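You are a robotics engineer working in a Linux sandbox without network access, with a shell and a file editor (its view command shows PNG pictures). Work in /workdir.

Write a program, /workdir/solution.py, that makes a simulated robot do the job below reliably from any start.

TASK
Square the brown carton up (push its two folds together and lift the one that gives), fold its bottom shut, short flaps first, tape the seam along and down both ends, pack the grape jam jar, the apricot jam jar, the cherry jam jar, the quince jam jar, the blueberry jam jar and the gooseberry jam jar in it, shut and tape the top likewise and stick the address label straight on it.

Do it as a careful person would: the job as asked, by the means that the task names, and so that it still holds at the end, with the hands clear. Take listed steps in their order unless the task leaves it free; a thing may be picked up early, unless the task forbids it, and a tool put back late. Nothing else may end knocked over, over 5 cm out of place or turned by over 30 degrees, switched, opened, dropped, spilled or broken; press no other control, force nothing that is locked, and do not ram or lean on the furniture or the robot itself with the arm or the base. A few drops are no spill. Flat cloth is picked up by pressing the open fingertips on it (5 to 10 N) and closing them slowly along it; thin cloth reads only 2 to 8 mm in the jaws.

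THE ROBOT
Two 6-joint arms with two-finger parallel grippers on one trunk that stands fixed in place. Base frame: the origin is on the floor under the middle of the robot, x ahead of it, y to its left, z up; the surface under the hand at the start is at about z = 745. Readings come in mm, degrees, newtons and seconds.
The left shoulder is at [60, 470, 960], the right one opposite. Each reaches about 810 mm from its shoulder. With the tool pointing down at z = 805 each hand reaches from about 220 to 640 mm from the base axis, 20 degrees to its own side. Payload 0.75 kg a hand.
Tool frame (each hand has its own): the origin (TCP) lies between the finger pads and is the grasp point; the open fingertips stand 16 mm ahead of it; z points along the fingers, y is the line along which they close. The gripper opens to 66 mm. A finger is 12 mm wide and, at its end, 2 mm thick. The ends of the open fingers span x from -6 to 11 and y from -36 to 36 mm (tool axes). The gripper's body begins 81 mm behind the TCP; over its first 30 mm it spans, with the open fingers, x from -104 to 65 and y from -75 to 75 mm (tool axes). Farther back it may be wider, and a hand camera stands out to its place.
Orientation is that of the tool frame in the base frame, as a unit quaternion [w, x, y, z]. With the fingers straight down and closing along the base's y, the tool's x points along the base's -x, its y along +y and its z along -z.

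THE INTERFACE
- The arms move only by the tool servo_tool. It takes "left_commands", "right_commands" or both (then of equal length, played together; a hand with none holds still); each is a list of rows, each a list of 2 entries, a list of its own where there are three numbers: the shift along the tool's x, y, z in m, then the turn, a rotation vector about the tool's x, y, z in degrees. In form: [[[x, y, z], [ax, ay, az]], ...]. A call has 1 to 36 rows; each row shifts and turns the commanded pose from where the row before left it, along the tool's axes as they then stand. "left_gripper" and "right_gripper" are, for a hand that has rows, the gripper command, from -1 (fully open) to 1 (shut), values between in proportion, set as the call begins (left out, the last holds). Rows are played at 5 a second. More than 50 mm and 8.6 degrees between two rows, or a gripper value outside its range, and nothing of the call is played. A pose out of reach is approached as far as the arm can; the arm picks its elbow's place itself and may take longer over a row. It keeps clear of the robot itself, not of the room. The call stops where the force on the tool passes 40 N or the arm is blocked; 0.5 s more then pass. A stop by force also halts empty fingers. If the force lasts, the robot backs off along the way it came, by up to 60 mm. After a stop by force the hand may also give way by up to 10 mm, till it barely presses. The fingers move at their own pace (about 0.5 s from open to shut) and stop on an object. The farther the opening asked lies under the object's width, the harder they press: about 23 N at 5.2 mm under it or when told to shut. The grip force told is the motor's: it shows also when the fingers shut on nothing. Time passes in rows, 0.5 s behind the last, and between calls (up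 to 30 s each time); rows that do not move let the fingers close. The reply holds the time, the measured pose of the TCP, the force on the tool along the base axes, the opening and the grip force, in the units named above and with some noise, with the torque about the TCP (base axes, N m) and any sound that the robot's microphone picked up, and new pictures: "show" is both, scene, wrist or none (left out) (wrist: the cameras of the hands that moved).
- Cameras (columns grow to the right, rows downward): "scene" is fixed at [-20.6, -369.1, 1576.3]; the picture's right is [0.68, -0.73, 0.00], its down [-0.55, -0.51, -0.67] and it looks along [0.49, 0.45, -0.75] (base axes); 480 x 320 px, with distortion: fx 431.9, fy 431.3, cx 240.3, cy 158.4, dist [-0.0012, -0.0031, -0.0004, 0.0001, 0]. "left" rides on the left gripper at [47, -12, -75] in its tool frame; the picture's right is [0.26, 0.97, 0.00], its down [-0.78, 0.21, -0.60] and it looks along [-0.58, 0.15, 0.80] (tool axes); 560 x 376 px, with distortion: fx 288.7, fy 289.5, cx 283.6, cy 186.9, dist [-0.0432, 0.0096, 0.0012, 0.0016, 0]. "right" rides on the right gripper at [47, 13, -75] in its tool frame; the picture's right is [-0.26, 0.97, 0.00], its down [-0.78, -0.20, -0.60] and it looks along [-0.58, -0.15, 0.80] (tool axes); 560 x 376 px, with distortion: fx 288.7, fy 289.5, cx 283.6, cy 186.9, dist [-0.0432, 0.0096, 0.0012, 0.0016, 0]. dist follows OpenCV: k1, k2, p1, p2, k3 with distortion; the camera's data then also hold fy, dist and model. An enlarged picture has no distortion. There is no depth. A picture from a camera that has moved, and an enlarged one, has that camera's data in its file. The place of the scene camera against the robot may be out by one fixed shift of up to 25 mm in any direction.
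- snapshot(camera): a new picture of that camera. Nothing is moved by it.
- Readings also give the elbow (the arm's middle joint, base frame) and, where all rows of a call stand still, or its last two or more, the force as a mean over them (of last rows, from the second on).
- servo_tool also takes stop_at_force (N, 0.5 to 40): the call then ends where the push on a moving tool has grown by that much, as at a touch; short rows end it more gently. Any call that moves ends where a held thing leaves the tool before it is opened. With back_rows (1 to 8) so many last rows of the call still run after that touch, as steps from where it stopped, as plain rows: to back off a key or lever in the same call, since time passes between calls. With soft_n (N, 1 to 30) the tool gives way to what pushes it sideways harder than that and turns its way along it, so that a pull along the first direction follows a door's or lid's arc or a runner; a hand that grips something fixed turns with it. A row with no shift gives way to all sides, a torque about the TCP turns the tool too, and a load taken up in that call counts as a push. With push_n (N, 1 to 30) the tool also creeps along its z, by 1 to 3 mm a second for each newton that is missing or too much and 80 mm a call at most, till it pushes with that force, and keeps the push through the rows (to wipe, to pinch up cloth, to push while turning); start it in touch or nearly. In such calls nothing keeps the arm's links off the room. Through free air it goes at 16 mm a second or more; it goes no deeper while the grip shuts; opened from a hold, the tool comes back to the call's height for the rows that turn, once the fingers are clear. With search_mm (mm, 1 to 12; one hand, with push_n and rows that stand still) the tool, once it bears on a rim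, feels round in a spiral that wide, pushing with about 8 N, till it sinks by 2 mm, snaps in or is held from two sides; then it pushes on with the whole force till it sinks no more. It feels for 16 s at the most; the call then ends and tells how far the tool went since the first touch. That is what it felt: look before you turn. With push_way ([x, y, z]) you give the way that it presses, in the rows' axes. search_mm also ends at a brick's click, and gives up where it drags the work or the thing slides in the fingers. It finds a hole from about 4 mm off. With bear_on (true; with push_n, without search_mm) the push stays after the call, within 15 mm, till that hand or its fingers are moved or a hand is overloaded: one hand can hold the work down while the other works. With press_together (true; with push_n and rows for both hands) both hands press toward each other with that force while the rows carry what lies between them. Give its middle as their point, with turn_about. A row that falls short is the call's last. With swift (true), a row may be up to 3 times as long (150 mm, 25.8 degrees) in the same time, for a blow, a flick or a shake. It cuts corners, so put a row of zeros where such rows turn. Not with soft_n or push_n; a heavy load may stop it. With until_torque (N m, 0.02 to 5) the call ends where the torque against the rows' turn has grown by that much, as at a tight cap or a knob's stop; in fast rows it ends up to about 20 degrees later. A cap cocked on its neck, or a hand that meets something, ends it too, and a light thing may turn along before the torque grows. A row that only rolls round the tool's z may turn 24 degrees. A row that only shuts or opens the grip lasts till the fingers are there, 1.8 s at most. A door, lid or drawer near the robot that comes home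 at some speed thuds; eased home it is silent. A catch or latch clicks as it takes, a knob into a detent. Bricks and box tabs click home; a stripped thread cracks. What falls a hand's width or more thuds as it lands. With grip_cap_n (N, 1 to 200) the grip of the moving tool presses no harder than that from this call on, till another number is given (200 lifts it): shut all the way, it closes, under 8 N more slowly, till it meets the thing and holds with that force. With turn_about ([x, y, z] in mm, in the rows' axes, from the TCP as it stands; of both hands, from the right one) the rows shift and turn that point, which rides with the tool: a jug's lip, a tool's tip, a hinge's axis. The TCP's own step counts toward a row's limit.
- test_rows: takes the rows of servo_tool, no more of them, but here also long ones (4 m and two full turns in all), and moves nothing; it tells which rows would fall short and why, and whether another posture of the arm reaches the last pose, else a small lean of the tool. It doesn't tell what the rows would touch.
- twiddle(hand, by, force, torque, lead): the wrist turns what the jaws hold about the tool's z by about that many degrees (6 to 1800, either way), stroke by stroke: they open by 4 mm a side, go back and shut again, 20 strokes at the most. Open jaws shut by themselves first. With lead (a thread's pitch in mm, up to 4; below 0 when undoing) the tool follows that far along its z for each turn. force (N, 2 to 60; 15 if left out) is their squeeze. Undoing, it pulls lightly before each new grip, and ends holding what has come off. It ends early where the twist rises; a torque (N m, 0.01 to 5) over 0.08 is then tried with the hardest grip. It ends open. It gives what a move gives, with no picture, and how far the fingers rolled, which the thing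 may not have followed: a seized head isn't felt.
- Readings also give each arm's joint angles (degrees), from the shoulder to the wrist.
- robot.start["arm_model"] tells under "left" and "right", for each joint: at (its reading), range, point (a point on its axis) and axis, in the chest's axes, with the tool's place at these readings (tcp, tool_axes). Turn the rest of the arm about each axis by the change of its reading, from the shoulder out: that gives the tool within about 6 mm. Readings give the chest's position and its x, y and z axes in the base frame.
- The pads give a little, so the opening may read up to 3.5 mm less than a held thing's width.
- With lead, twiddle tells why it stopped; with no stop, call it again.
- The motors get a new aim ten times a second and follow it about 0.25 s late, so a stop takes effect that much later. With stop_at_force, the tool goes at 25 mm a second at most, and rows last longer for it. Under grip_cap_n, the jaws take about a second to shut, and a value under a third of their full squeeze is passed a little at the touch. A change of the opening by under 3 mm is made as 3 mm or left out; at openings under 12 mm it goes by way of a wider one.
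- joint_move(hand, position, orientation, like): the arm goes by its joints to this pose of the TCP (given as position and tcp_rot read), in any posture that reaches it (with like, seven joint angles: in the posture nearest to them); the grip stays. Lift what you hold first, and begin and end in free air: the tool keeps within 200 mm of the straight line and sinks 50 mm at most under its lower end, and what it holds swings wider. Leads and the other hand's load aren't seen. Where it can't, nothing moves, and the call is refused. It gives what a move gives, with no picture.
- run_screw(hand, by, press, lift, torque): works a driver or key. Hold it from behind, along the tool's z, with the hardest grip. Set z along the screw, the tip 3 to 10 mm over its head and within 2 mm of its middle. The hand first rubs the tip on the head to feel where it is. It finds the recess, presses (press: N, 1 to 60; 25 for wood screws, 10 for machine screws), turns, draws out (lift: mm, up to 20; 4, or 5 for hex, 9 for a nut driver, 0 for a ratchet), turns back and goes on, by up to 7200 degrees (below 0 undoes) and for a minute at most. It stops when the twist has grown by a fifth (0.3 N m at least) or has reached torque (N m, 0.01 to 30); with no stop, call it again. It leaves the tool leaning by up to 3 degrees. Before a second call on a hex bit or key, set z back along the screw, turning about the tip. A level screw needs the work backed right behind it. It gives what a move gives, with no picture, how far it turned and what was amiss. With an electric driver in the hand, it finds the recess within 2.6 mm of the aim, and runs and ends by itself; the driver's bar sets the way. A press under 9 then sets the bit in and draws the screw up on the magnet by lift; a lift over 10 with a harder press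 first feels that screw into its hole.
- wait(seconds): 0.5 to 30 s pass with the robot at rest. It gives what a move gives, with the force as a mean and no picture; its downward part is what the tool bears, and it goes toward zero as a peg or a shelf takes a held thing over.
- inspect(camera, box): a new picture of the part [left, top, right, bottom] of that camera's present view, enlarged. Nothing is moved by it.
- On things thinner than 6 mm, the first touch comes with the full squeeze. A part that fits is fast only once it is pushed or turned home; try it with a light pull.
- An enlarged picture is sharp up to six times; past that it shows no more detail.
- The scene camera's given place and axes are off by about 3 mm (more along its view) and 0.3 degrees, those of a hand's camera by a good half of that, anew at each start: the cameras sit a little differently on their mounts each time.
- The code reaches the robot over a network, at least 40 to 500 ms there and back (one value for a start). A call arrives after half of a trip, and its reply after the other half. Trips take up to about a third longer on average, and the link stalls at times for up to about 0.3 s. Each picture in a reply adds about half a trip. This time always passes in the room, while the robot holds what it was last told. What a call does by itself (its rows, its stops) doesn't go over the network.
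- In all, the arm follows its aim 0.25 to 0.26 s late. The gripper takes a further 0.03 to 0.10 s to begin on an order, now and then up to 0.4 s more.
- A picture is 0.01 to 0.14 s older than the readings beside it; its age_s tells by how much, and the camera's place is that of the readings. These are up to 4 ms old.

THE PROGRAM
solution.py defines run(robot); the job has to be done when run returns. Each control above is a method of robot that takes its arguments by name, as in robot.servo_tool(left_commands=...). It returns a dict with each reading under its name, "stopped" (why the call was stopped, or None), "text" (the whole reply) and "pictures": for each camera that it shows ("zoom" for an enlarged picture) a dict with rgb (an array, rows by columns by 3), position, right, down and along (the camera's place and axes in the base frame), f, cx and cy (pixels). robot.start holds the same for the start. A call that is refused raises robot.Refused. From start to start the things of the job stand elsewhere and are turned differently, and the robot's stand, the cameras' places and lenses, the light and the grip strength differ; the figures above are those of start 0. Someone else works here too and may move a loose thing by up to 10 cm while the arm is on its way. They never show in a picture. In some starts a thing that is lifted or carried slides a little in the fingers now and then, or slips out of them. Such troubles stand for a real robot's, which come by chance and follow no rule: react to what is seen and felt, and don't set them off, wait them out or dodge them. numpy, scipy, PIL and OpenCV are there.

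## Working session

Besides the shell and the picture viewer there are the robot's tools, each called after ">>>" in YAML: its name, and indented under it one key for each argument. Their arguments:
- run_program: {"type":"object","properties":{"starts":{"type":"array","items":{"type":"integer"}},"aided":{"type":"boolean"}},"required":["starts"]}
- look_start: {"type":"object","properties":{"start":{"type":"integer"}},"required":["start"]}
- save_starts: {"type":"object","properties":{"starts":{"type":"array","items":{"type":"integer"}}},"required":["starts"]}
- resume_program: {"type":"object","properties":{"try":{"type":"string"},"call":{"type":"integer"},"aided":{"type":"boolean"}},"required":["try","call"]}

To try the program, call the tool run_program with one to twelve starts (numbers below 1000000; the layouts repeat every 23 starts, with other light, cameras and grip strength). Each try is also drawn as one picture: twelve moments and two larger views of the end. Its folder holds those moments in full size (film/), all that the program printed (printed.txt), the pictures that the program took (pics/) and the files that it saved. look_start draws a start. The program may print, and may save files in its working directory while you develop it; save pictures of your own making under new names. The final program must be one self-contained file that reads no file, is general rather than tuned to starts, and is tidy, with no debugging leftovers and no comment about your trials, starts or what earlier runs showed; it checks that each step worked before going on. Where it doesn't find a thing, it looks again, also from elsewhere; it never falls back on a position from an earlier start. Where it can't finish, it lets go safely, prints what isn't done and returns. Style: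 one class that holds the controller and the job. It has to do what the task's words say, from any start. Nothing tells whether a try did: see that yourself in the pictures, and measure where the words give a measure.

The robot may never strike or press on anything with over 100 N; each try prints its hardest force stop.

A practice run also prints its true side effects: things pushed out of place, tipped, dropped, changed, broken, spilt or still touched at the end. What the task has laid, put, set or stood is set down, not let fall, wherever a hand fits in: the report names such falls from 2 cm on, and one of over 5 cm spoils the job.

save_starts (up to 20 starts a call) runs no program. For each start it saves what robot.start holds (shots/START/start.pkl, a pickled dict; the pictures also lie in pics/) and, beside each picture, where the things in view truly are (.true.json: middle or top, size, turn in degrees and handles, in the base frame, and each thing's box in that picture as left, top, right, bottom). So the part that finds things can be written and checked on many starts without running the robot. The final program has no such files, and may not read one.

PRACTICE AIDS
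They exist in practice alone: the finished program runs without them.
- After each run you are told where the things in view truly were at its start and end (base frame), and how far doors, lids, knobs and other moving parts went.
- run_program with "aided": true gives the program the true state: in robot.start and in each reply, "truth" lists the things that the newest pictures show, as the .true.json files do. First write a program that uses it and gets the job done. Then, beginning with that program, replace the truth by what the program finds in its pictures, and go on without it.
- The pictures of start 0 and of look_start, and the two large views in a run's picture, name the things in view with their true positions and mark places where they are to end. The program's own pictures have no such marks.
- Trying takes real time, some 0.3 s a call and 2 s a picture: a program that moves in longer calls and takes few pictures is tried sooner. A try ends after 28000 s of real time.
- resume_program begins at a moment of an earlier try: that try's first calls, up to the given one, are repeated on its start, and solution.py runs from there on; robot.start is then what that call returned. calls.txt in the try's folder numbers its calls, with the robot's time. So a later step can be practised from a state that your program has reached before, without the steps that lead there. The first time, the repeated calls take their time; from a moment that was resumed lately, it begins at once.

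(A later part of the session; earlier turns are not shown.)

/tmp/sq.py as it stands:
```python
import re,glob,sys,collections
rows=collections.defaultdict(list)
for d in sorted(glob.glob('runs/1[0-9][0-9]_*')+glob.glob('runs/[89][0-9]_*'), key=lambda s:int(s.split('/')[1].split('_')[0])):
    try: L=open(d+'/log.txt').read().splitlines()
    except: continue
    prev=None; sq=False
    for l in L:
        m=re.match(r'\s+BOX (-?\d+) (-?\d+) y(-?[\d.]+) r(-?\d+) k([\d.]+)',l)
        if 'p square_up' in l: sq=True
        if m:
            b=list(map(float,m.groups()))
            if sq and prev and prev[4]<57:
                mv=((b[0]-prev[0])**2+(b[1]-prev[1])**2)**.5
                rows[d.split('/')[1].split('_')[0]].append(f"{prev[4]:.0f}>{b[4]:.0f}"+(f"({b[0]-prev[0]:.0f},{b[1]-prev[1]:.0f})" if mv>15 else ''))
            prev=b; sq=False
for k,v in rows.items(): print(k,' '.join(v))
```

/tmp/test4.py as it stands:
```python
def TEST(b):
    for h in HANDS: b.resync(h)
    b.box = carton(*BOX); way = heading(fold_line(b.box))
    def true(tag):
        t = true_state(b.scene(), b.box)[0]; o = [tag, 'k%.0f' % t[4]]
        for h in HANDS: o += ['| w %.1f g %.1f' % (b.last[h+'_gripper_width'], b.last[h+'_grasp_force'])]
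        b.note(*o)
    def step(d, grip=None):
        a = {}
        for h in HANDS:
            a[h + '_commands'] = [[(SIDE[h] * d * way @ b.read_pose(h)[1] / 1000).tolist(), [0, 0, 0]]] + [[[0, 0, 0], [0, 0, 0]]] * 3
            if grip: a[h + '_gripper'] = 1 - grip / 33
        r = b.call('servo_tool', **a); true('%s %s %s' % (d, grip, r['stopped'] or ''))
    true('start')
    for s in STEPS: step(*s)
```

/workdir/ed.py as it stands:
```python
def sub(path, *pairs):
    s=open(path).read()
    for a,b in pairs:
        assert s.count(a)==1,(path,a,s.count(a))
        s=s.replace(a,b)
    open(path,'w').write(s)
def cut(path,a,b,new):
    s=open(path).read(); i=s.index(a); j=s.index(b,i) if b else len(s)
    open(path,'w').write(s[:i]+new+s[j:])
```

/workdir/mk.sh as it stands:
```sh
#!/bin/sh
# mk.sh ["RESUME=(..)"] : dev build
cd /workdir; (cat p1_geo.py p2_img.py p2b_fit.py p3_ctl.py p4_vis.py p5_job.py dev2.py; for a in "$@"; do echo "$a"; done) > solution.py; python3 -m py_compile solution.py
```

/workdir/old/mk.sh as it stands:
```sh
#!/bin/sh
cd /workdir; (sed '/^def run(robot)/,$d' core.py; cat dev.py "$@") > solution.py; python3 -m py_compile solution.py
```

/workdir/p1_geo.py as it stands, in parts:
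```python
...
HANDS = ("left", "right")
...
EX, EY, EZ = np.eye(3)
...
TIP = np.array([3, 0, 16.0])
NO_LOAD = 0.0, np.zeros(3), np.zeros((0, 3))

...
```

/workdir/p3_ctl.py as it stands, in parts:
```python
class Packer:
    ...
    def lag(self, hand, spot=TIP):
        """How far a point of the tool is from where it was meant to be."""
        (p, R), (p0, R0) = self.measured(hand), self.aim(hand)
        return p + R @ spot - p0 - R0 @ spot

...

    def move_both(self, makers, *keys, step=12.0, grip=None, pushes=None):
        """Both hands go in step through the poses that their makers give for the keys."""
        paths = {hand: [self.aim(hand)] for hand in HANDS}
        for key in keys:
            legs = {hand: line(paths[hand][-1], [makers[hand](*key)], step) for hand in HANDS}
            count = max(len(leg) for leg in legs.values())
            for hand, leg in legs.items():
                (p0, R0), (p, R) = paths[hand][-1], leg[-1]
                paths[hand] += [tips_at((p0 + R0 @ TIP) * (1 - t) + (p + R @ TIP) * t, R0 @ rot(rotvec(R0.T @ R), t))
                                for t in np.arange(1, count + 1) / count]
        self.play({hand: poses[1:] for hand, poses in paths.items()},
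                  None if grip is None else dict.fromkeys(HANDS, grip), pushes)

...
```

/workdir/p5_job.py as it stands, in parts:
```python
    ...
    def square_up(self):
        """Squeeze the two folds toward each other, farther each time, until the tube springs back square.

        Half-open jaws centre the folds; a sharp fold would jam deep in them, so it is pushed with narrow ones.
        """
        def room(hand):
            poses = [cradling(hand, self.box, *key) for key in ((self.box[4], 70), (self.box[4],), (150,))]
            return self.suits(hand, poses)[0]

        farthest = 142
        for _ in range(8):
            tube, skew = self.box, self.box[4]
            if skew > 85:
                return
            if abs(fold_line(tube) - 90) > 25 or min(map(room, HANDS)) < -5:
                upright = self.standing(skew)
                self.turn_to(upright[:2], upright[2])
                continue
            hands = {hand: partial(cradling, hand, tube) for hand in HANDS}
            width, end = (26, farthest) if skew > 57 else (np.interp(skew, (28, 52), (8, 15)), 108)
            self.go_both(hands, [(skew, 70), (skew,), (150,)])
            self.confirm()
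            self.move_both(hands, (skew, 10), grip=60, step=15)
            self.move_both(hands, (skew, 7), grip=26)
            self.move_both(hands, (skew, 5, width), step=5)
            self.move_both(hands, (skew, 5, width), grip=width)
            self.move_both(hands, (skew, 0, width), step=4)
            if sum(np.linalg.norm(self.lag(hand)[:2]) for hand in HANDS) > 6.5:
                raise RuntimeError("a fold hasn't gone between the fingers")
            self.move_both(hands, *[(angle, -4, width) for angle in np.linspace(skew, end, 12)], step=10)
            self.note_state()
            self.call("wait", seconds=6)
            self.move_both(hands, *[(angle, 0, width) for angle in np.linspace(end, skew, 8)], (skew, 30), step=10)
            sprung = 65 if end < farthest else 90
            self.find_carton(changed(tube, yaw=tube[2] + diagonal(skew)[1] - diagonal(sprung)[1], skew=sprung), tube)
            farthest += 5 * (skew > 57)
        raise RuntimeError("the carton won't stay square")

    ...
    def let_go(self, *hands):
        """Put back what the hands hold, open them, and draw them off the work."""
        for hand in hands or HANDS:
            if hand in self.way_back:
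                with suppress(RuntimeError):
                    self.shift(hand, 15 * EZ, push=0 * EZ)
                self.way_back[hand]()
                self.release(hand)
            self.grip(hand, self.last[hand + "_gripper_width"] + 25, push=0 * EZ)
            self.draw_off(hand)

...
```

```bash
cd /workdir && grep -vE "^\." runs/151_start284/log.txt | cut -c1-170
```

```text
start k51 | w 15.0 g 0.5 | w 15.0 g 0.2
-9 None  k51 | w 15.0 g 0.1 | w 15.0 g 0.1
0 5  k51 | w 6.0 g 0.0 | w 6.0 g 0.1
0 14.7  k51 | w 15.0 g 0.0 | w 15.0 g 0.0
9 None  k51 | w 15.0 g 0.0 | w 15.0 g 0.1
5 None  k51 | w 15.0 g 0.3 | w 15.0 g 0.0
1.5 None  k51 | w 15.0 g 0.0 | w 15.0 g 0.1
1.5 None  k50 | w 13.5 g 31.9 | w 14.7 g 7.3
1.5 None  k44 | w 12.3 g 32.0 | w 12.3 g 32.1
1.5 None  k44 | w 12.3 g 31.9 | w 12.3 g 31.7
1.5 None  k44 | w 12.3 g 32.2 | w 12.3 g 32.3
1.5 None  k44 | w 12.3 g 32.1 | w 12.3 g 31.9
3 None  k45 | w 12.3 g 32.1 | w 12.3 g 32.3
3 None  k46 | w 12.3 g 32.3 | w 12.3 g 31.8
3 None  k62 | w 15.0 g 0.0 | w 15.0 g 0.1
END t257 calls 77 real 43 cpu 1
```

```bash
cd /workdir && grep -n "grip_cap_n" p*.py | cut -c1-160; sed -i "s/def step(d, grip=None):/def step(d, grip=None, cap=None):/; s/        a = {}$/        a = {'grip_cap_n': cap} if cap else {}/" /tmp/test4.py && ./mk.sh "RESUME=('140_start284',1)" "BOX=(373,60,70.5,0,51)" "STEPS=[(-9,),(0,26,5),(0,14.7),(0,),(9,),(5,),(1.5,),(1.5,),(1.5,),(1.5,),(1.5,),(1.5,),(3,),(3,),(3,),(6,),(6,)]" "$(cat /tmp/test4.py)"
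```

```text
(no output)
```

>>> resume_program:
  try: "140_start284"
  call: 115
  aided: true

```text
start 284: the program ran to its end; ended at 263 s after 35 calls; force stops 0; side effects: jam carton is still touched; jam carton right is still touched; jam carton back is still touched; jam carton left is still touched; picture: runs/152_start284/film.png
truly, at the start (base frame, mm): grape jam jar middle [435.0, 336.0, 783.0], turned 14.0 degrees; brown carton inside top [320.0, 14.0, 818.0], turned -2.0 degrees; apricot jam jar middle [524.0, 345.0, 783.0], turned -8.0 degrees; cherry jam jar middle [425.0, 423.0, 783.0], turned 26.0 degrees; quince jam jar middle [515.0, 433.0, 783.0], turned 1.0 degrees; blueberry jam jar middle [416.0, 511.0, 783.0], turned 6.0 degrees; gooseberry jam jar middle [505.0, 520.0, 783.0], turned 18.0 degrees; address label middle [421.0, -208.0, 820.0], turned -81.0 degrees; brown carton left wall middle [291.0, 57.0, 753.0], turned to 2.0 degrees (shut 90.0, open 0.0); brown carton left bottom flap middle [289.0, -23.0, 753.0], turned to 0.0 degrees (shut 90.0, open 0.0); brown carton front bottom flap middle [319.0, -28.0, 747.0], turned to 0.0 degrees (shut 90.0, open 0.0); brown carton back wall middle [461.0, 52.0, 756.0], turned to 178.0 degrees (shut 90.0, open 0.0); brown carton back bottom flap middle [459.0, -32.0, 756.0], turned to 0.0 degrees (shut 90.0, open 0.0); brown carton left top flap middle [294.0, 137.0, 753.0], turned to 0.0 degrees (shut 90.0, open 0.0); brown carton front top flap middle [324.0, 140.0, 747.0], turned to 0.0 degrees (shut 90.0, open 0.0); brown carton back top flap middle [464.0, 136.0, 756.0], turned to 0.0 degrees (shut 90.0, open 0.0)
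truly, at the end (base frame, mm): brown carton middle [431.0, 13.0, 864.0], turned 54.0 degrees; grape jam jar middle [435.0, 336.0, 783.0], turned 14.0 degrees; apricot jam jar middle [524.0, 345.0, 783.0], turned -8.0 degrees; cherry jam jar middle [425.0, 423.0, 783.0], turned 26.0 degrees; quince jam jar middle [515.0, 433.0, 783.0], turned 1.0 degrees; blueberry jam jar middle [416.0, 511.0, 783.0], turned 6.0 degrees; gooseberry jam jar middle [505.0, 520.0, 783.0], turned 18.0 degrees; address label middle [421.0, -208.0, 820.0], turned -81.0 degrees; brown carton left wall middle [314.0, -25.0, 864.0], turned to 87.7 degrees (shut 90.0, open 0.0); brown carton right wall middle [435.0, 140.0, 864.0], turned to 87.7 degrees (shut 90.0, open 0.0); brown carton left bottom flap middle [314.0, -25.0, 944.0], turned to 0.2 degrees (shut 90.0, open 0.0); brown carton right bottom flap middle [435.0, 139.0, 944.0], turned to -0.0 degrees (shut 90.0, open 0.0); brown carton back wall middle [318.0, 102.0, 864.0], turned to 92.3 degrees (shut 90.0, open 0.0); brown carton back bottom flap middle [318.0, 102.0, 948.0], turned to -1.0 degrees (shut 90.0, open 0.0); brown carton front bottom flap middle [431.0, 13.0, 948.0], turned to -0.0 degrees (shut 90.0, open 0.0); brown carton right top flap middle [435.0, 139.0, 784.0], turned to 0.7 degrees (shut 90.0, open 0.0)
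truly, parts that move: brown carton left wall turns from 90 (shut) to 0 (open) degrees: 2 at the start, 2 to 87.7 on the way, 87.7 at the end; brown carton left bottom flap turns from 90 (shut) to 0 (open) degrees: 0 at the start, 0 to 0.2 on the way, 0.2 at the end; brown carton front bottom flap turns from 90 (shut) to 0 (open) degrees: 0 at the start, 0 to 0 on the way, -0 at the end; brown carton back wall turns from 90 (shut) to 0 (open) degrees: 178 at the start, 92.3 to 178 on the way, 92.3 at the end; brown carton back bottom flap turns from 90 (shut) to 0 (open) degrees: 0 at the start, -1.1 to 0 on the way, -1 at the end; brown carton left top flap turns from 90 (shut) to 0 (open) degrees: 0 at the start, -0.9 to 0 on the way, -0.9 at the end; brown carton front top flap turns from 90 (shut) to 0 (open) degrees: 0 at the start, 0 to 0 on the way, 0 at the end; brown carton back top flap turns from 90 (shut) to 0 (open) degrees: 0 at the start, 0 to 0 on the way, 0 at the end
```

```bash
cd /workdir && grep -vE "^\." runs/152_start284/log.txt | cut -c1-170
```

```text
start k51 | w 15.0 g 0.5 | w 15.0 g 0.2
-9 None  k51 | w 15.0 g 0.1 | w 15.0 g 0.1
0 26  k51 | w 26.1 g 0.0 | w 26.1 g 0.1
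0 14.7  k51 | w 15.9 g 0.0 | w 15.9 g 0.0
0 None  k51 | w 15.9 g 0.1 | w 15.9 g 0.2
9 None  k51 | w 15.9 g 0.0 | w 15.9 g 0.1
5 None  k51 | w 15.9 g 0.1 | w 15.9 g 0.0
1.5 None  k50 | w 15.9 g 0.3 | w 15.9 g 0.0
1.5 None  k50 | w 15.3 g 4.1 | w 15.3 g 4.0
1.5 None  k51 | w 15.3 g 4.0 | w 15.3 g 4.4
1.5 None  k52 | w 15.6 g 4.5 | w 15.6 g 4.6
1.5 None  k53 | w 15.6 g 4.8 | w 15.6 g 5.6
1.5 None  k56 | w 15.9 g 6.2 | w 15.9 g 6.0
3 None  k59 | w 16.2 g 7.5 | w 16.2 g 6.5
3 None  k65 | w 16.8 g 7.3 | w 16.8 g 7.2
3 None  k70 | w 17.4 g 7.3 | w 17.1 g 7.1
6 None stopped in row 4 (left hand): the held thing left the tool; the commanded pose is now the measured one k86 | w 14.4 g 0.0 | w 14.4 g 0.1
6 None  k88 | w 14.4 g 0.1 | w 14.4 g 0.5
END t262 calls 83 real 54 cpu 1
```

```bash
cd /workdir && python3 - <<'E'
from ed import sub
sub('p3_ctl.py',
("def move_both(self, makers, *keys, step=12.0, grip=None, pushes=None):","def move_both(self, makers, *keys, step=12.0, grip=None, pushes=None, **options):"),
("None if grip is None else dict.fromkeys(HANDS, grip), pushes)","None if grip is None else dict.fromkeys(HANDS, grip), pushes, **options)"))
sub('p5_job.py',
("""        Half-open jaws centre the folds; a sharp fold would jam deep in them, so it is pushed with narrow ones.
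""","""        Half-open jaws centre the folds. A sharp fold would wedge in them and be pinched flat, so it is pushed with
        narrow jaws whose grip is capped.
"""),
("""            width, end = (26, farthest) if skew > 57 else (np.interp(skew, (28, 52), (8, 15)), 108)
""","""            width, end, cap = (26, farthest, {}) if skew > 61 else (np.interp(skew, (28, 52), (7, 14)), 108, {"grip_cap_n": 4})
"""),
("""            self.move_both(hands, (skew, 5, width), step=5)
            self.move_both(hands, (skew, 5, width), grip=width)
            self.move_both(hands, (skew, 0, width), step=4)
            if sum(np.linalg.norm(self.lag(hand)[:2]) for hand in HANDS) > 6.5:
                raise RuntimeError("a fold hasn't gone between the fingers")
            self.move_both(hands, *[(angle, -4, width) for angle in np.linspace(skew, end, 12)], step=10)
""","""            self.move_both(hands, (skew, 7, width), step=5)
            self.move_both(hands, (skew, 7, width), grip=width, **cap)
            self.move_both(hands, (skew, 3, width), (skew, 0, width),
                           *[(angle, -4, width) for angle in np.linspace(skew, end, 12)], step=10)
"""),
("""            self.move_both(hands, *[(angle, 0, width) for angle in np.linspace(end, skew, 8)], (skew, 30), step=10)
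            sprung = 65""","""            self.move_both(hands, *[(angle, 0, width) for angle in np.linspace(end, skew, 8)], (skew, 30),
                           step=10, grip=26, grip_cap_n=UNCAPPED)
            sprung = 70"""),
("farthest += 5 * (skew > 57)","farthest += 5 * (skew > 61)"),
("""self.last[hand + "_gripper_width"] + 25, push=0 * EZ)""","""self.last[hand + "_gripper_width"] + 25, push=0 * EZ, grip_cap_n=UNCAPPED)"""),
("""(26, farthest, {}) if skew > 61 else (np.interp(skew, (28, 52), (7, 14)), 108, {"grip_cap_n": 4})""","""(26, farthest, UNCAPPED) if skew > 61 else (np.interp(skew, (28, 52), (7, 14)), 108, 4)"""),
("grip=width, **cap)","grip=width, grip_cap_n=cap)"))
sub('p1_geo.py',("NO_LOAD = 0.0,","UNCAPPED = 200\nNO_LOAD = 0.0,"))
E
./mk.sh "MAXTROUBLE=14" "UNTIL=2"; sed -n 18,28p p1_geo.py
```

```text
PEDESTAL, UPPER_ARM, FOREARM, HAND, ELBOW_BEND = 127.0, 305.94, 300.0, 199.7, 11.31
FRICTION = np.array([0.245, 0.19, 0.41, 0.09, 0.09, 0.26])
FRICTION_OF_LOAD = np.array([0, 0.37, 0, 0, 0, 0])
SOFTNESS = np.array([0.65, 0.169, 0.144, 0.58, 0.412, 0.93])
LEVERS = np.array([8, 8, 6, 3, 3.5, 0.8])
TIP = np.array([3, 0, 16.0])
UNCAPPED = 200
NO_LOAD = 0.0, np.zeros(3), np.zeros((0, 3))

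# The carton: half its inner length and width, its board, and its flaps (long, short).
LONG, SHORT, BOARD = 100.0, 70.0, 3.5
```

>>> run_program:
  starts: [278,282,284,285,287,292,294]
  aided: true

```text
start 278: the program ran to its end; ended at 410 s after 204 calls; force stops 0; side effects: none; picture: runs/153_start278/film.png
truly, at the start (base frame, mm): grape jam jar middle [389.0, 363.0, 783.0], turned -61.0 degrees; brown carton inside top [304.0, -100.0, 818.0], turned 1.0 degrees; apricot jam jar middle [422.0, 279.0, 783.0], turned -83.0 degrees; cherry jam jar middle [471.0, 395.0, 783.0], turned -49.0 degrees; quince jam jar middle [504.0, 311.0, 783.0], turned -74.0 degrees; blueberry jam jar middle [553.0, 427.0, 783.0], turned -69.0 degrees; gooseberry jam jar middle [586.0, 344.0, 783.0], turned -57.0 degrees; address label middle [406.0, -248.0, 820.0], turned -79.0 degrees; brown carton left wall middle [273.0, -58.0, 753.0], turned to 2.0 degrees (shut 90.0, open 0.0); brown carton back wall middle [443.0, -55.0, 756.0], turned to 178.0 degrees (shut 90.0, open 0.0); brown carton front top flap middle [301.0, 26.0, 747.0], turned to 0.0 degrees (shut 90.0, open 0.0); brown carton left top flap middle [271.0, 22.0, 753.0], turned to 0.0 degrees (shut 90.0, open 0.0); brown carton back top flap middle [441.0, 29.0, 756.0], turned to 0.0 degrees (shut 90.0, open 0.0); brown carton left bottom flap middle [275.0, -138.0, 753.0], turned to 0.0 degrees (shut 90.0, open 0.0); brown carton front bottom flap middle [305.0, -141.0, 747.0], turned to 0.0 degrees (shut 90.0, open 0.0); brown carton back bottom flap middle [445.0, -138.0, 756.0], turned to 0.0 degrees (shut 90.0, open 0.0)
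truly, at the end (base frame, mm): brown carton middle [372.0, 73.0, 864.0], turned 144.0 degrees; grape jam jar middle [389.0, 363.0, 783.0], turned -61.0 degrees; brown carton inside top [330.0, 14.0, 906.0], turned 144.0 degrees; apricot jam jar middle [422.0, 279.0, 783.0], turned -83.0 degrees; cherry jam jar middle [471.0, 395.0, 783.0], turned -49.0 degrees; quince jam jar middle [504.0, 311.0, 783.0], turned -74.0 degrees; blueberry jam jar middle [553.0, 427.0, 783.0], turned -69.0 degrees; gooseberry jam jar middle [586.0, 344.0, 783.0], turned -57.0 degrees; address label middle [406.0, -248.0, 820.0], turned -79.0 degrees; brown carton right bottom flap middle [246.0, 74.0, 944.0], turned to -0.0 degrees (shut 90.0, open 0.0); brown carton front bottom flap middle [372.0, 74.0, 948.0], turned to -1.5 degrees (shut 90.0, open 0.0); brown carton back bottom flap middle [284.0, -45.0, 948.0], turned to -5.0 degrees (shut 90.0, open 0.0); brown carton left bottom flap middle [412.0, -44.0, 944.0], turned to -0.2 degrees (shut 90.0, open 0.0); brown carton right wall middle [246.0, 74.0, 864.0], turned to 88.6 degrees (shut 90.0, open 0.0); brown carton back wall middle [286.0, -42.0, 864.0], turned to 91.4 degrees (shut 90.0, open 0.0); label feeder middle [432.0, -243.0, 782.0], turned -79.0 degrees
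truly, parts that move: brown carton left wall turns from 90 (shut) to 0 (open) degrees: 2 at the start, 2 to 135 on the way, 88.6 at the end; brown carton back wall turns from 90 (shut) to 0 (open) degrees: 178 at the start, 45 to 178 on the way, 91.4 at the end; brown carton front top flap turns from 90 (shut) to 0 (open) degrees: 0 at the start, -0.2 to 2.5 on the way, 0.9 at the end; brown carton left top flap turns from 90 (shut) to 0 (open) degrees: 0 at the start, -1.3 to 0.4 on the way, -1.3 at the end; brown carton back top flap turns from 90 (shut) to 0 (open) degrees: 0 at the start, -0.7 to 0.2 on the way, 0.2 at the end; brown carton left bottom flap turns from 90 (shut) to 0 (open) degrees: 0 at the start, -0.2 to 0.1 on the way, -0.2 at the end; brown carton front bottom flap turns from 90 (shut) to 0 (open) degrees: 0 at the start, -2.1 to 0.3 on the way, -1.5 at the end; brown carton back bottom flap turns from 90 (shut) to 0 (open) degrees: 0 at the start, -14.5 to 0 on the way, -5 at the end
EXC shutting and taping its bottom KeyError('until')

start 282: the program ran to its end; ended at 362 s after 204 calls; force stops 0; side effects: none; picture: runs/153_start282/film.png
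truly, at the start (base frame, mm): brown carton middle [362.0, 123.0, 747.0], turned -70.0 degrees; grape jam jar middle [487.0, 352.0, 783.0], turned 67.0 degrees; brown carton inside top [323.0, 109.0, 818.0], turned -70.0 degrees; apricot jam jar middle [533.0, 429.0, 783.0], turned 45.0 degrees; cherry jam jar middle [411.0, 397.0, 783.0], turned 79.0 degrees; quince jam jar middle [457.0, 474.0, 783.0], turned 54.0 degrees; blueberry jam jar middle [336.0, 442.0, 783.0], turned 59.0 degrees; gooseberry jam jar middle [382.0, 519.0, 783.0], turned 71.0 degrees; address label middle [466.0, -175.0, 820.0], turned -91.0 degrees; brown carton front bottom flap middle [283.0, 95.0, 747.0], turned to 0.0 degrees (shut 90.0, open 0.0); brown carton left bottom flap middle [277.0, 125.0, 753.0], turned to 0.0 degrees (shut 90.0, open 0.0); brown carton back bottom flap middle [330.0, -37.0, 756.0], turned to 0.0 degrees (shut 90.0, open 0.0); brown carton left wall middle [352.0, 152.0, 753.0], turned to 2.0 degrees (shut 90.0, open 0.0); brown carton back wall middle [409.0, -9.0, 756.0], turned to 178.0 degrees (shut 90.0, open 0.0); brown carton left top flap middle [427.0, 178.0, 753.0], turned to 0.0 degrees (shut 90.0, open 0.0); brown carton front top flap middle [441.0, 151.0, 747.0], turned to 0.0 degrees (shut 90.0, open 0.0)
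truly, at the end (base frame, mm): brown carton middle [293.0, -43.0, 864.0], turned -35.0 degrees; grape jam jar middle [487.0, 352.0, 783.0], turned 67.0 degrees; brown carton inside top [335.0, 15.0, 906.0], turned -35.0 degrees; apricot jam jar middle [533.0, 429.0, 783.0], turned 45.0 degrees; cherry jam jar middle [411.0, 397.0, 783.0], turned 79.0 degrees; quince jam jar middle [457.0, 474.0, 783.0], turned 54.0 degrees; blueberry jam jar middle [336.0, 442.0, 783.0], turned 59.0 degrees; gooseberry jam jar middle [382.0, 519.0, 783.0], turned 71.0 degrees; address label middle [466.0, -175.0, 820.0], turned -91.0 degrees; brown carton left bottom flap middle [252.0, 74.0, 944.0], turned to -0.9 degrees (shut 90.0, open 0.0); brown carton back bottom flap middle [379.0, 73.0, 948.0], turned to -1.5 degrees (shut 90.0, open 0.0); brown carton front bottom flap middle [293.0, -43.0, 948.0], turned to -0.0 degrees (shut 90.0, open 0.0); brown carton right bottom flap middle [419.0, -44.0, 944.0], turned to 0.1 degrees (shut 90.0, open 0.0); brown carton left wall middle [253.0, 74.0, 864.0], turned to 88.9 degrees (shut 90.0, open 0.0); brown carton back wall middle [378.0, 72.0, 864.0], turned to 91.1 degrees (shut 90.0, open 0.0); red tape gun middle [400.0, -322.0, 774.0], turned 0.0 degrees
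truly, parts that move: brown carton front bottom flap turns from 90 (shut) to 0 (open) degrees: 0 at the start, 0 to 1.5 on the way, -0 at the end; brown carton left bottom flap turns from 90 (shut) to 0 (open) degrees: 0 at the start, -1 to 0 on the way, -0.9 at the end; brown carton back bottom flap turns from 90 (shut) to 0 (open) degrees: 0 at the start, -11.4 to 0.5 on the way, -1.5 at the end; brown carton left wall turns from 90 (shut) to 0 (open) degrees: 2 at the start, 2 to 135 on the way, 88.9 at the end; brown carton back wall turns from 90 (shut) to 0 (open) degrees: 178 at the start, 45 to 178 on the way, 91.1 at the end; brown carton left top flap turns from 90 (shut) to 0 (open) degrees: 0 at the start, -0.6 to 1.4 on the way, -0.6 at the end; brown carton front top flap turns from 90 (shut) to 0 (open) degrees: 0 at the start, 0 to 0.8 on the way, 0.8 at the end; brown carton back top flap turns from 90 (shut) to 0 (open) degrees: 0 at the start, -0.3 to 1.8 on the way, 0 at the end
EXC shutting and taping its bottom KeyError('until')

start 284: the program ran to its end; ended at 352 s after 190 calls; force stops 0; side effects: none; picture: runs/153_start284/film.png
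truly, at the start (base frame, mm): grape jam jar middle [435.0, 336.0, 783.0], turned 14.0 degrees; brown carton inside top [320.0, 14.0, 818.0], turned -2.0 degrees; apricot jam jar middle [524.0, 345.0, 783.0], turned -8.0 degrees; cherry jam jar middle [425.0, 423.0, 783.0], turned 26.0 degrees; quince jam jar middle [515.0, 433.0, 783.0], turned 1.0 degrees; blueberry jam jar middle [416.0, 511.0, 783.0], turned 6.0 degrees; gooseberry jam jar middle [505.0, 520.0, 783.0], turned 18.0 degrees; address label middle [421.0, -208.0, 820.0], turned -81.0 degrees; brown carton left wall middle [291.0, 57.0, 753.0], turned to 2.0 degrees (shut 90.0, open 0.0); brown carton left bottom flap middle [289.0, -23.0, 753.0], turned to 0.0 degrees (shut 90.0, open 0.0); brown carton front bottom flap middle [319.0, -28.0, 747.0], turned to 0.0 degrees (shut 90.0, open 0.0); brown carton back wall middle [461.0, 52.0, 756.0], turned to 178.0 degrees (shut 90.0, open 0.0); brown carton back bottom flap middle [459.0, -32.0, 756.0], turned to 0.0 degrees (shut 90.0, open 0.0); brown carton left top flap middle [294.0, 137.0, 753.0], turned to 0.0 degrees (shut 90.0, open 0.0); brown carton front top flap middle [324.0, 140.0, 747.0], turned to 0.0 degrees (shut 90.0, open 0.0); brown carton back top flap middle [464.0, 136.0, 756.0], turned to 0.0 degrees (shut 90.0, open 0.0)
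truly, at the end (base frame, mm): brown carton middle [287.0, -42.0, 864.0], turned -36.0 degrees; grape jam jar middle [435.0, 336.0, 783.0], turned 14.0 degrees; brown carton inside top [330.0, 16.0, 906.0], turned -36.0 degrees; apricot jam jar middle [524.0, 345.0, 783.0], turned -8.0 degrees; cherry jam jar middle [425.0, 423.0, 783.0], turned 26.0 degrees; quince jam jar middle [515.0, 433.0, 783.0], turned 1.0 degrees; blueberry jam jar middle [416.0, 511.0, 783.0], turned 6.0 degrees; gooseberry jam jar middle [505.0, 520.0, 783.0], turned 18.0 degrees; address label middle [421.0, -208.0, 820.0], turned -81.0 degrees; brown carton left bottom flap middle [248.0, 76.0, 944.0], turned to -0.0 degrees (shut 90.0, open 0.0); brown carton back bottom flap middle [374.0, 76.0, 948.0], turned to -4.9 degrees (shut 90.0, open 0.0); brown carton front bottom flap middle [287.0, -42.0, 948.0], turned to -0.0 degrees (shut 90.0, open 0.0); brown carton right bottom flap middle [412.0, -44.0, 944.0], turned to -0.0 degrees (shut 90.0, open 0.0); brown carton left wall middle [248.0, 76.0, 864.0], turned to 89.5 degrees (shut 90.0, open 0.0); brown carton back wall middle [373.0, 74.0, 864.0], turned to 90.5 degrees (shut 90.0, open 0.0); brown carton right wall middle [413.0, -44.0, 864.0], turned to 89.5 degrees (shut 90.0, open 0.0)
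truly, parts that move: brown carton left wall turns from 90 (shut) to 0 (open) degrees: 2 at the start, 2 to 135 on the way, 89.5 at the end; brown carton left bottom flap turns from 90 (shut) to 0 (open) degrees: 0 at the start, 0 to 0 on the way, -0 at the end; brown carton front bottom flap turns from 90 (shut) to 0 (open) degrees: 0 at the start, 0 to 1.8 on the way, -0 at the end; brown carton back wall turns from 90 (shut) to 0 (open) degrees: 178 at the start, 45 to 178 on the way, 90.5 at the end; brown carton back bottom flap turns from 90 (shut) to 0 (open) degrees: 0 at the start, -15.8 to 0.6 on the way, -4.9 at the end; brown carton left top flap turns from 90 (shut) to 0 (open) degrees: 0 at the start, -1.3 to 1.4 on the way, -1.3 at the end; brown carton front top flap turns from 90 (shut) to 0 (open) degrees: 0 at the start, 0 to 0.7 on the way, 0.7 at the end; brown carton back top flap turns from 90 (shut) to 0 (open) degrees: 0 at the start, -0.4 to 1.9 on the way, 0.2 at the end
EXC shutting and taping its bottom KeyError('until')

start 285: the program ran to its end; ended at 378 s after 221 calls; force stops 0; side effects: none; picture: runs/153_start285/film.png
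truly, at the start (base frame, mm): brown carton middle [343.0, 113.0, 747.0], turned -94.0 degrees; grape jam jar middle [406.0, 480.0, 783.0], turned -117.0 degrees; brown carton inside top [301.0, 116.0, 818.0], turned -94.0 degrees; apricot jam jar middle [355.0, 406.0, 783.0], turned -139.0 degrees; cherry jam jar middle [479.0, 430.0, 783.0], turned -105.0 degrees; quince jam jar middle [427.0, 356.0, 783.0], turned -130.0 degrees; blueberry jam jar middle [551.0, 379.0, 783.0], turned -125.0 degrees; gooseberry jam jar middle [499.0, 306.0, 783.0], turned -113.0 degrees; address label middle [457.0, -231.0, 820.0], turned -81.0 degrees; brown carton back bottom flap middle [249.0, -20.0, 756.0], turned to 0.0 degrees (shut 90.0, open 0.0); brown carton back wall middle [333.0, -26.0, 756.0], turned to 178.0 degrees (shut 90.0, open 0.0); brown carton front bottom flap middle [259.0, 119.0, 747.0], turned to 0.0 degrees (shut 90.0, open 0.0); brown carton left bottom flap middle [266.0, 149.0, 753.0], turned to 0.0 degrees (shut 90.0, open 0.0); brown carton left wall middle [345.0, 143.0, 753.0], turned to 2.0 degrees (shut 90.0, open 0.0); brown carton back top flap middle [416.0, -33.0, 756.0], turned to 0.0 degrees (shut 90.0, open 0.0); brown carton front top flap middle [427.0, 107.0, 747.0], turned to 0.0 degrees (shut 90.0, open 0.0)
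truly, at the end (base frame, mm): brown carton middle [294.0, -44.0, 864.0], turned -36.0 degrees; grape jam jar middle [406.0, 480.0, 783.0], turned -117.0 degrees; brown carton inside top [336.0, 14.0, 906.0], turned -36.0 degrees; apricot jam jar middle [355.0, 406.0, 783.0], turned -139.0 degrees; cherry jam jar middle [479.0, 430.0, 783.0], turned -105.0 degrees; quince jam jar middle [427.0, 356.0, 783.0], turned -130.0 degrees; blueberry jam jar middle [551.0, 379.0, 783.0], turned -125.0 degrees; gooseberry jam jar middle [499.0, 306.0, 783.0], turned -113.0 degrees; address label middle [457.0, -231.0, 820.0], turned -81.0 degrees; brown carton left bottom flap middle [254.0, 74.0, 944.0], turned to -1.2 degrees (shut 90.0, open 0.0); brown carton back bottom flap middle [381.0, 71.0, 948.0], turned to -1.5 degrees (shut 90.0, open 0.0); brown carton front bottom flap middle [294.0, -44.0, 948.0], turned to -0.0 degrees (shut 90.0, open 0.0); brown carton right bottom flap middle [419.0, -46.0, 944.0], turned to 0.0 degrees (shut 90.0, open 0.0); brown carton left wall middle [255.0, 73.0, 864.0], turned to 88.7 degrees (shut 90.0, open 0.0); brown carton back wall middle [380.0, 71.0, 864.0], turned to 91.3 degrees (shut 90.0, open 0.0); brown carton right wall middle [420.0, -46.0, 864.0], turned to 88.7 degrees (shut 90.0, open 0.0)
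truly, parts that move: brown carton back bottom flap turns from 90 (shut) to 0 (open) degrees: 0 at the start, -11.3 to 1.6 on the way, -1.5 at the end; brown carton back wall turns from 90 (shut) to 0 (open) degrees: 178 at the start, 45 to 178 on the way, 91.3 at the end; brown carton front bottom flap turns from 90 (shut) to 0 (open) degrees: 0 at the start, 0 to 1.5 on the way, -0 at the end; brown carton left bottom flap turns from 90 (shut) to 0 (open) degrees: 0 at the start, -2.1 to 0 on the way, -1.2 at the end; brown carton left wall turns from 90 (shut) to 0 (open) degrees: 2 at the start, 2 to 135 on the way, 88.7 at the end; brown carton back top flap turns from 90 (shut) to 0 (open) degrees: 0 at the start, -0.1 to 1.6 on the way, 0.4 at the end; brown carton front top flap turns from 90 (shut) to 0 (open) degrees: 0 at the start, 0 to 0.9 on the way, 0.9 at the end; brown carton left top flap turns from 90 (shut) to 0 (open) degrees: 0 at the start, -1.1 to 1.4 on the way, -1.1 at the end
EXC shutting and taping its bottom KeyError('until')

start 287: the program ran to its end; ended at 289 s after 167 calls; force stops 0; side effects: none; picture: runs/153_start287/film.png
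truly, at the start (base frame, mm): grape jam jar middle [426.0, 258.0, 783.0], turned 36.0 degrees; brown carton inside top [318.0, 4.0, 818.0], turned 13.0 degrees; apricot jam jar middle [506.0, 300.0, 783.0], turned 14.0 degrees; cherry jam jar middle [385.0, 336.0, 783.0], turned 48.0 degrees; quince jam jar middle [465.0, 378.0, 783.0], turned 23.0 degrees; blueberry jam jar middle [345.0, 414.0, 783.0], turned 28.0 degrees; gooseberry jam jar middle [424.0, 456.0, 783.0], turned 40.0 degrees; address label middle [474.0, -202.0, 820.0], turned -107.0 degrees; brown carton left bottom flap middle [297.0, -39.0, 753.0], turned to 0.0 degrees (shut 90.0, open 0.0); brown carton front bottom flap middle [327.0, -36.0, 747.0], turned to 0.0 degrees (shut 90.0, open 0.0); brown carton left wall middle [279.0, 39.0, 753.0], turned to 2.0 degrees (shut 90.0, open 0.0); brown carton back bottom flap middle [463.0, -4.0, 756.0], turned to 0.0 degrees (shut 90.0, open 0.0); brown carton back wall middle [444.0, 77.0, 756.0], turned to 178.0 degrees (shut 90.0, open 0.0); brown carton left top flap middle [260.0, 116.0, 753.0], turned to 0.0 degrees (shut 90.0, open 0.0); brown carton front top flap middle [289.0, 127.0, 747.0], turned to 0.0 degrees (shut 90.0, open 0.0); brown carton back top flap middle [425.0, 159.0, 756.0], turned to 0.0 degrees (shut 90.0, open 0.0)
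truly, at the end (base frame, mm): brown carton middle [383.0, 62.0, 864.0], turned 144.0 degrees; grape jam jar middle [426.0, 258.0, 783.0], turned 36.0 degrees; brown carton inside top [341.0, 4.0, 906.0], turned 144.0 degrees; apricot jam jar middle [506.0, 300.0, 783.0], turned 14.0 degrees; cherry jam jar middle [385.0, 336.0, 783.0], turned 48.0 degrees; quince jam jar middle [465.0, 378.0, 783.0], turned 23.0 degrees; blueberry jam jar middle [345.0, 414.0, 783.0], turned 28.0 degrees; gooseberry jam jar middle [424.0, 456.0, 783.0], turned 40.0 degrees; address label middle [474.0, -202.0, 820.0], turned -107.0 degrees; brown carton right bottom flap middle [256.0, 65.0, 944.0], turned to 0.1 degrees (shut 90.0, open 0.0); brown carton back bottom flap middle [294.0, -52.0, 948.0], turned to -1.5 degrees (shut 90.0, open 0.0); brown carton front bottom flap middle [383.0, 62.0, 948.0], turned to -0.0 degrees (shut 90.0, open 0.0); brown carton left bottom flap middle [421.0, -54.0, 944.0], turned to -0.4 degrees (shut 90.0, open 0.0); brown carton right wall middle [256.0, 65.0, 864.0], turned to 88.0 degrees (shut 90.0, open 0.0); brown carton back wall middle [295.0, -51.0, 864.0], turned to 92.0 degrees (shut 90.0, open 0.0); brown carton left wall middle [421.0, -54.0, 864.0], turned to 88.0 degrees (shut 90.0, open 0.0)
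truly, parts that move: brown carton left bottom flap turns from 90 (shut) to 0 (open) degrees: 0 at the start, -0.4 to 0 on the way, -0.4 at the end; brown carton front bottom flap turns from 90 (shut) to 0 (open) degrees: 0 at the start, 0 to 1.6 on the way, -0 at the end; brown carton left wall turns from 90 (shut) to 0 (open) degrees: 2 at the start, 2 to 135 on the way, 88 at the end; brown carton back bottom flap turns from 90 (shut) to 0 (open) degrees: 0 at the start, -11.3 to 1.2 on the way, -1.5 at the end; brown carton back wall turns from 90 (shut) to 0 (open) degrees: 178 at the start, 45 to 178 on the way, 92 at the end; brown carton left top flap turns from 90 (shut) to 0 (open) degrees: 0 at the start, -0.9 to 1.3 on the way, -0.9 at the end; brown carton front top flap turns from 90 (shut) to 0 (open) degrees: 0 at the start, 0 to 1.2 on the way, 1.2 at the end; brown carton back top flap turns from 90 (shut) to 0 (open) degrees: 0 at the start, -0.3 to 0.4 on the way, 0.4 at the end
EXC shutting and taping its bottom KeyError('until')

start 292: the program ran to its end; ended at 379 s after 186 calls; force stops 0; side effects: none; picture: runs/153_start292/film.png
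truly, at the start (base frame, mm): brown carton middle [371.0, -28.0, 747.0], turned 1.0 degrees; grape jam jar middle [471.0, 362.0, 783.0], turned 116.0 degrees; brown carton inside top [371.0, -70.0, 818.0], turned 1.0 degrees; apricot jam jar middle [443.0, 448.0, 783.0], turned 94.0 degrees; cherry jam jar middle [387.0, 335.0, 783.0], turned 128.0 degrees; quince jam jar middle [359.0, 421.0, 783.0], turned 103.0 degrees; blueberry jam jar middle [303.0, 308.0, 783.0], turned 108.0 degrees; gooseberry jam jar middle [275.0, 393.0, 783.0], turned 120.0 degrees; address label middle [451.0, -249.0, 820.0], turned -68.0 degrees; brown carton left top flap middle [339.0, 52.0, 753.0], turned to 0.0 degrees (shut 90.0, open 0.0); brown carton left wall middle [340.0, -28.0, 753.0], turned to 2.0 degrees (shut 90.0, open 0.0); brown carton front top flap middle [370.0, 56.0, 747.0], turned to 0.0 degrees (shut 90.0, open 0.0); jam jar board middle [373.0, 378.0, 750.0], turned 108.0 degrees; brown carton left bottom flap middle [341.0, -108.0, 753.0], turned to 0.0 degrees (shut 90.0, open 0.0); brown carton front bottom flap middle [372.0, -112.0, 747.0], turned to 0.0 degrees (shut 90.0, open 0.0); brown carton back top flap middle [509.0, 58.0, 756.0], turned to 0.0 degrees (shut 90.0, open 0.0)
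truly, at the end (base frame, mm): brown carton middle [285.0, -40.0, 864.0], turned -35.0 degrees; brown carton inside top [326.0, 19.0, 906.0], turned -35.0 degrees; apricot jam jar middle [443.0, 448.0, 783.0], turned 94.0 degrees; gooseberry jam jar middle [275.0, 393.0, 783.0], turned 120.0 degrees; address label middle [451.0, -249.0, 820.0], turned -68.0 degrees; brown carton left bottom flap middle [243.0, 77.0, 944.0], turned to 0.0 degrees (shut 90.0, open 0.0); brown carton back bottom flap middle [369.0, 79.0, 948.0], turned to -4.0 degrees (shut 90.0, open 0.0); brown carton front bottom flap middle [285.0, -40.0, 948.0], turned to -0.0 degrees (shut 90.0, open 0.0); brown carton right bottom flap middle [410.0, -40.0, 944.0], turned to 0.1 degrees (shut 90.0, open 0.0); brown carton left wall middle [243.0, 77.0, 864.0], turned to 89.7 degrees (shut 90.0, open 0.0); brown carton back wall middle [368.0, 77.0, 864.0], turned to 90.3 degrees (shut 90.0, open 0.0); brown carton right wall middle [410.0, -40.0, 864.0], turned to 89.7 degrees (shut 90.0, open 0.0); label feeder middle [475.0, -240.0, 782.0], turned -68.0 degrees; jam jar board middle [373.0, 378.0, 750.0], turned 108.0 degrees; red tape gun middle [405.0, -432.0, 774.0], turned -11.0 degrees; brown carton left top flap middle [242.0, 77.0, 784.0], turned to -1.3 degrees (shut 90.0, open 0.0)
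truly, parts that move: brown carton left top flap turns from 90 (shut) to 0 (open) degrees: 0 at the start, -1.4 to 0 on the way, -1.3 at the end; brown carton left wall turns from 90 (shut) to 0 (open) degrees: 2 at the start, 2 to 135 on the way, 89.7 at the end; brown carton front top flap turns from 90 (shut) to 0 (open) degrees: 0 at the start, 0 to 1.4 on the way, 0.8 at the end; brown carton left bottom flap turns from 90 (shut) to 0 (open) degrees: 0 at the start, 0 to 0 on the way, 0 at the end; brown carton front bottom flap turns from 90 (shut) to 0 (open) degrees: 0 at the start, 0 to 3 on the way, -0 at the end; brown carton back top flap turns from 90 (shut) to 0 (open) degrees: 0 at the start, -0.3 to 1.9 on the way, 0.3 at the end; brown carton back wall turns from 90 (shut) to 0 (open) degrees: 178 at the start, 45 to 178 on the way, 90.3 at the end; brown carton right top flap turns from 90 (shut) to 0 (open) degrees: -0 at the start, -0 to 1 on the way, 1 at the end
EXC shutting and taping its bottom KeyError('until')

start 294: the program ran to its end; ended at 348 s after 171 calls; force stops 0; side effects: none; picture: runs/153_start294/film.png
truly, at the start (base frame, mm): grape jam jar middle [479.0, 419.0, 783.0], turned 130.0 degrees; brown carton inside top [313.0, -35.0, 818.0], turned 10.0 degrees; apricot jam jar middle [432.0, 495.0, 783.0], turned 108.0 degrees; cherry jam jar middle [404.0, 372.0, 783.0], turned 142.0 degrees; quince jam jar middle [357.0, 449.0, 783.0], turned 117.0 degrees; blueberry jam jar middle [330.0, 326.0, 783.0], turned 122.0 degrees; gooseberry jam jar middle [282.0, 402.0, 783.0], turned 134.0 degrees; address label middle [442.0, -208.0, 820.0], turned -106.0 degrees; brown carton left top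 flap middle [262.0, 80.0, 753.0], turned to 0.0 degrees (shut 90.0, open 0.0); brown carton front top flap middle [291.0, 89.0, 747.0], turned to 0.0 degrees (shut 90.0, open 0.0); brown carton left wall middle [276.0, 1.0, 753.0], turned to 2.0 degrees (shut 90.0, open 0.0); brown carton left bottom flap middle [290.0, -78.0, 753.0], turned to 0.0 degrees (shut 90.0, open 0.0); brown carton front bottom flap middle [320.0, -76.0, 747.0], turned to 0.0 degrees (shut 90.0, open 0.0); brown carton back top flap middle [429.0, 113.0, 756.0], turned to 0.0 degrees (shut 90.0, open 0.0); brown carton back wall middle [443.0, 30.0, 756.0], turned to 178.0 degrees (shut 90.0, open 0.0); jam jar board middle [381.0, 411.0, 750.0], turned 122.0 degrees
truly, at the end (base frame, mm): brown carton middle [285.0, -41.0, 864.0], turned -36.0 degrees; grape jam jar middle [479.0, 419.0, 783.0], turned 130.0 degrees; brown carton inside top [327.0, 17.0, 906.0], turned -36.0 degrees; apricot jam jar middle [432.0, 495.0, 783.0], turned 108.0 degrees; cherry jam jar middle [404.0, 372.0, 783.0], turned 142.0 degrees; quince jam jar middle [357.0, 449.0, 783.0], turned 117.0 degrees; blueberry jam jar middle [330.0, 326.0, 783.0], turned 122.0 degrees; gooseberry jam jar middle [282.0, 402.0, 783.0], turned 134.0 degrees; address label middle [442.0, -208.0, 820.0], turned -106.0 degrees; brown carton left bottom flap middle [244.0, 78.0, 944.0], turned to -1.2 degrees (shut 90.0, open 0.0); brown carton back bottom flap middle [371.0, 77.0, 948.0], turned to -4.8 degrees (shut 90.0, open 0.0); brown carton front bottom flap middle [285.0, -41.0, 948.0], turned to -0.0 degrees (shut 90.0, open 0.0); brown carton right bottom flap middle [409.0, -43.0, 944.0], turned to -0.0 degrees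 (shut 90.0, open 0.0); brown carton left wall middle [245.0, 77.0, 864.0], turned to 89.8 degrees (shut 90.0, open 0.0); brown carton back wall middle [370.0, 75.0, 864.0], turned to 90.2 degrees (shut 90.0, open 0.0); red tape gun middle [348.0, -424.0, 774.0], turned 7.0 degrees
truly, parts that move: brown carton left top flap turns from 90 (shut) to 0 (open) degrees: 0 at the start, -1.4 to 1.4 on the way, -1.3 at the end; brown carton front top flap turns from 90 (shut) to 0 (open) degrees: 0 at the start, 0 to 0.8 on the way, 0.8 at the end; brown carton left wall turns from 90 (shut) to 0 (open) degrees: 2 at the start, 2 to 135 on the way, 89.8 at the end; brown carton left bottom flap turns from 90 (shut) to 0 (open) degrees: 0 at the start, -1.8 to 0 on the way, -1.2 at the end; brown carton front bottom flap turns from 90 (shut) to 0 (open) degrees: 0 at the start, 0 to 2 on the way, -0 at the end; brown carton back top flap turns from 90 (shut) to 0 (open) degrees: 0 at the start, -0.6 to 2.7 on the way, -0 at the end; brown carton back wall turns from 90 (shut) to 0 (open) degrees: 178 at the start, 45 to 178 on the way, 90.2 at the end; brown carton right top flap turns from 90 (shut) to 0 (open) degrees: -0 at the start, -0.5 to 1.3 on the way, 1.3 at the end
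EXC shutting and taping its bottom KeyError('until')
```

```bash
cd /workdir && python3 /tmp/sq.py | tail -1; grep -h TROUBLE runs/153_*/log.txt | cut -c1-150
```

```text
153 48>78 50>73 39>76 44>74 45>77 50>75 49>75
```

```bash
cd /workdir && mkdir -p bak/153 && cp p*.py dev2.py bak/153/ && cat fin.py && python3 fin.py && wc -l final.py && cp final.py solution.py && python3 -c "import ast;ast.parse(open('solution.py').read())" && (python3 -m pyflakes final.py 2>&1 | head -20)
```

```text
"""clean build -> final.py"""
import re,sys
s=''.join(open(f).read() for f in 'p1_geo.py p2_img.py p2b_fit.py p3_ctl.py p4_vis.py p5_job.py'.split())
s=''.join(l for l in s.splitlines(True) if not re.match(r'\s*self\.(note\w*|mark)\(',l))
open('final.py','w').write(s); compile(s,'final.py','exec'); print(len(s.splitlines()),'lines',len(s),'chars')
2501 lines 126824 chars
2501 final.py
python3.13: No module named pyflakes
```

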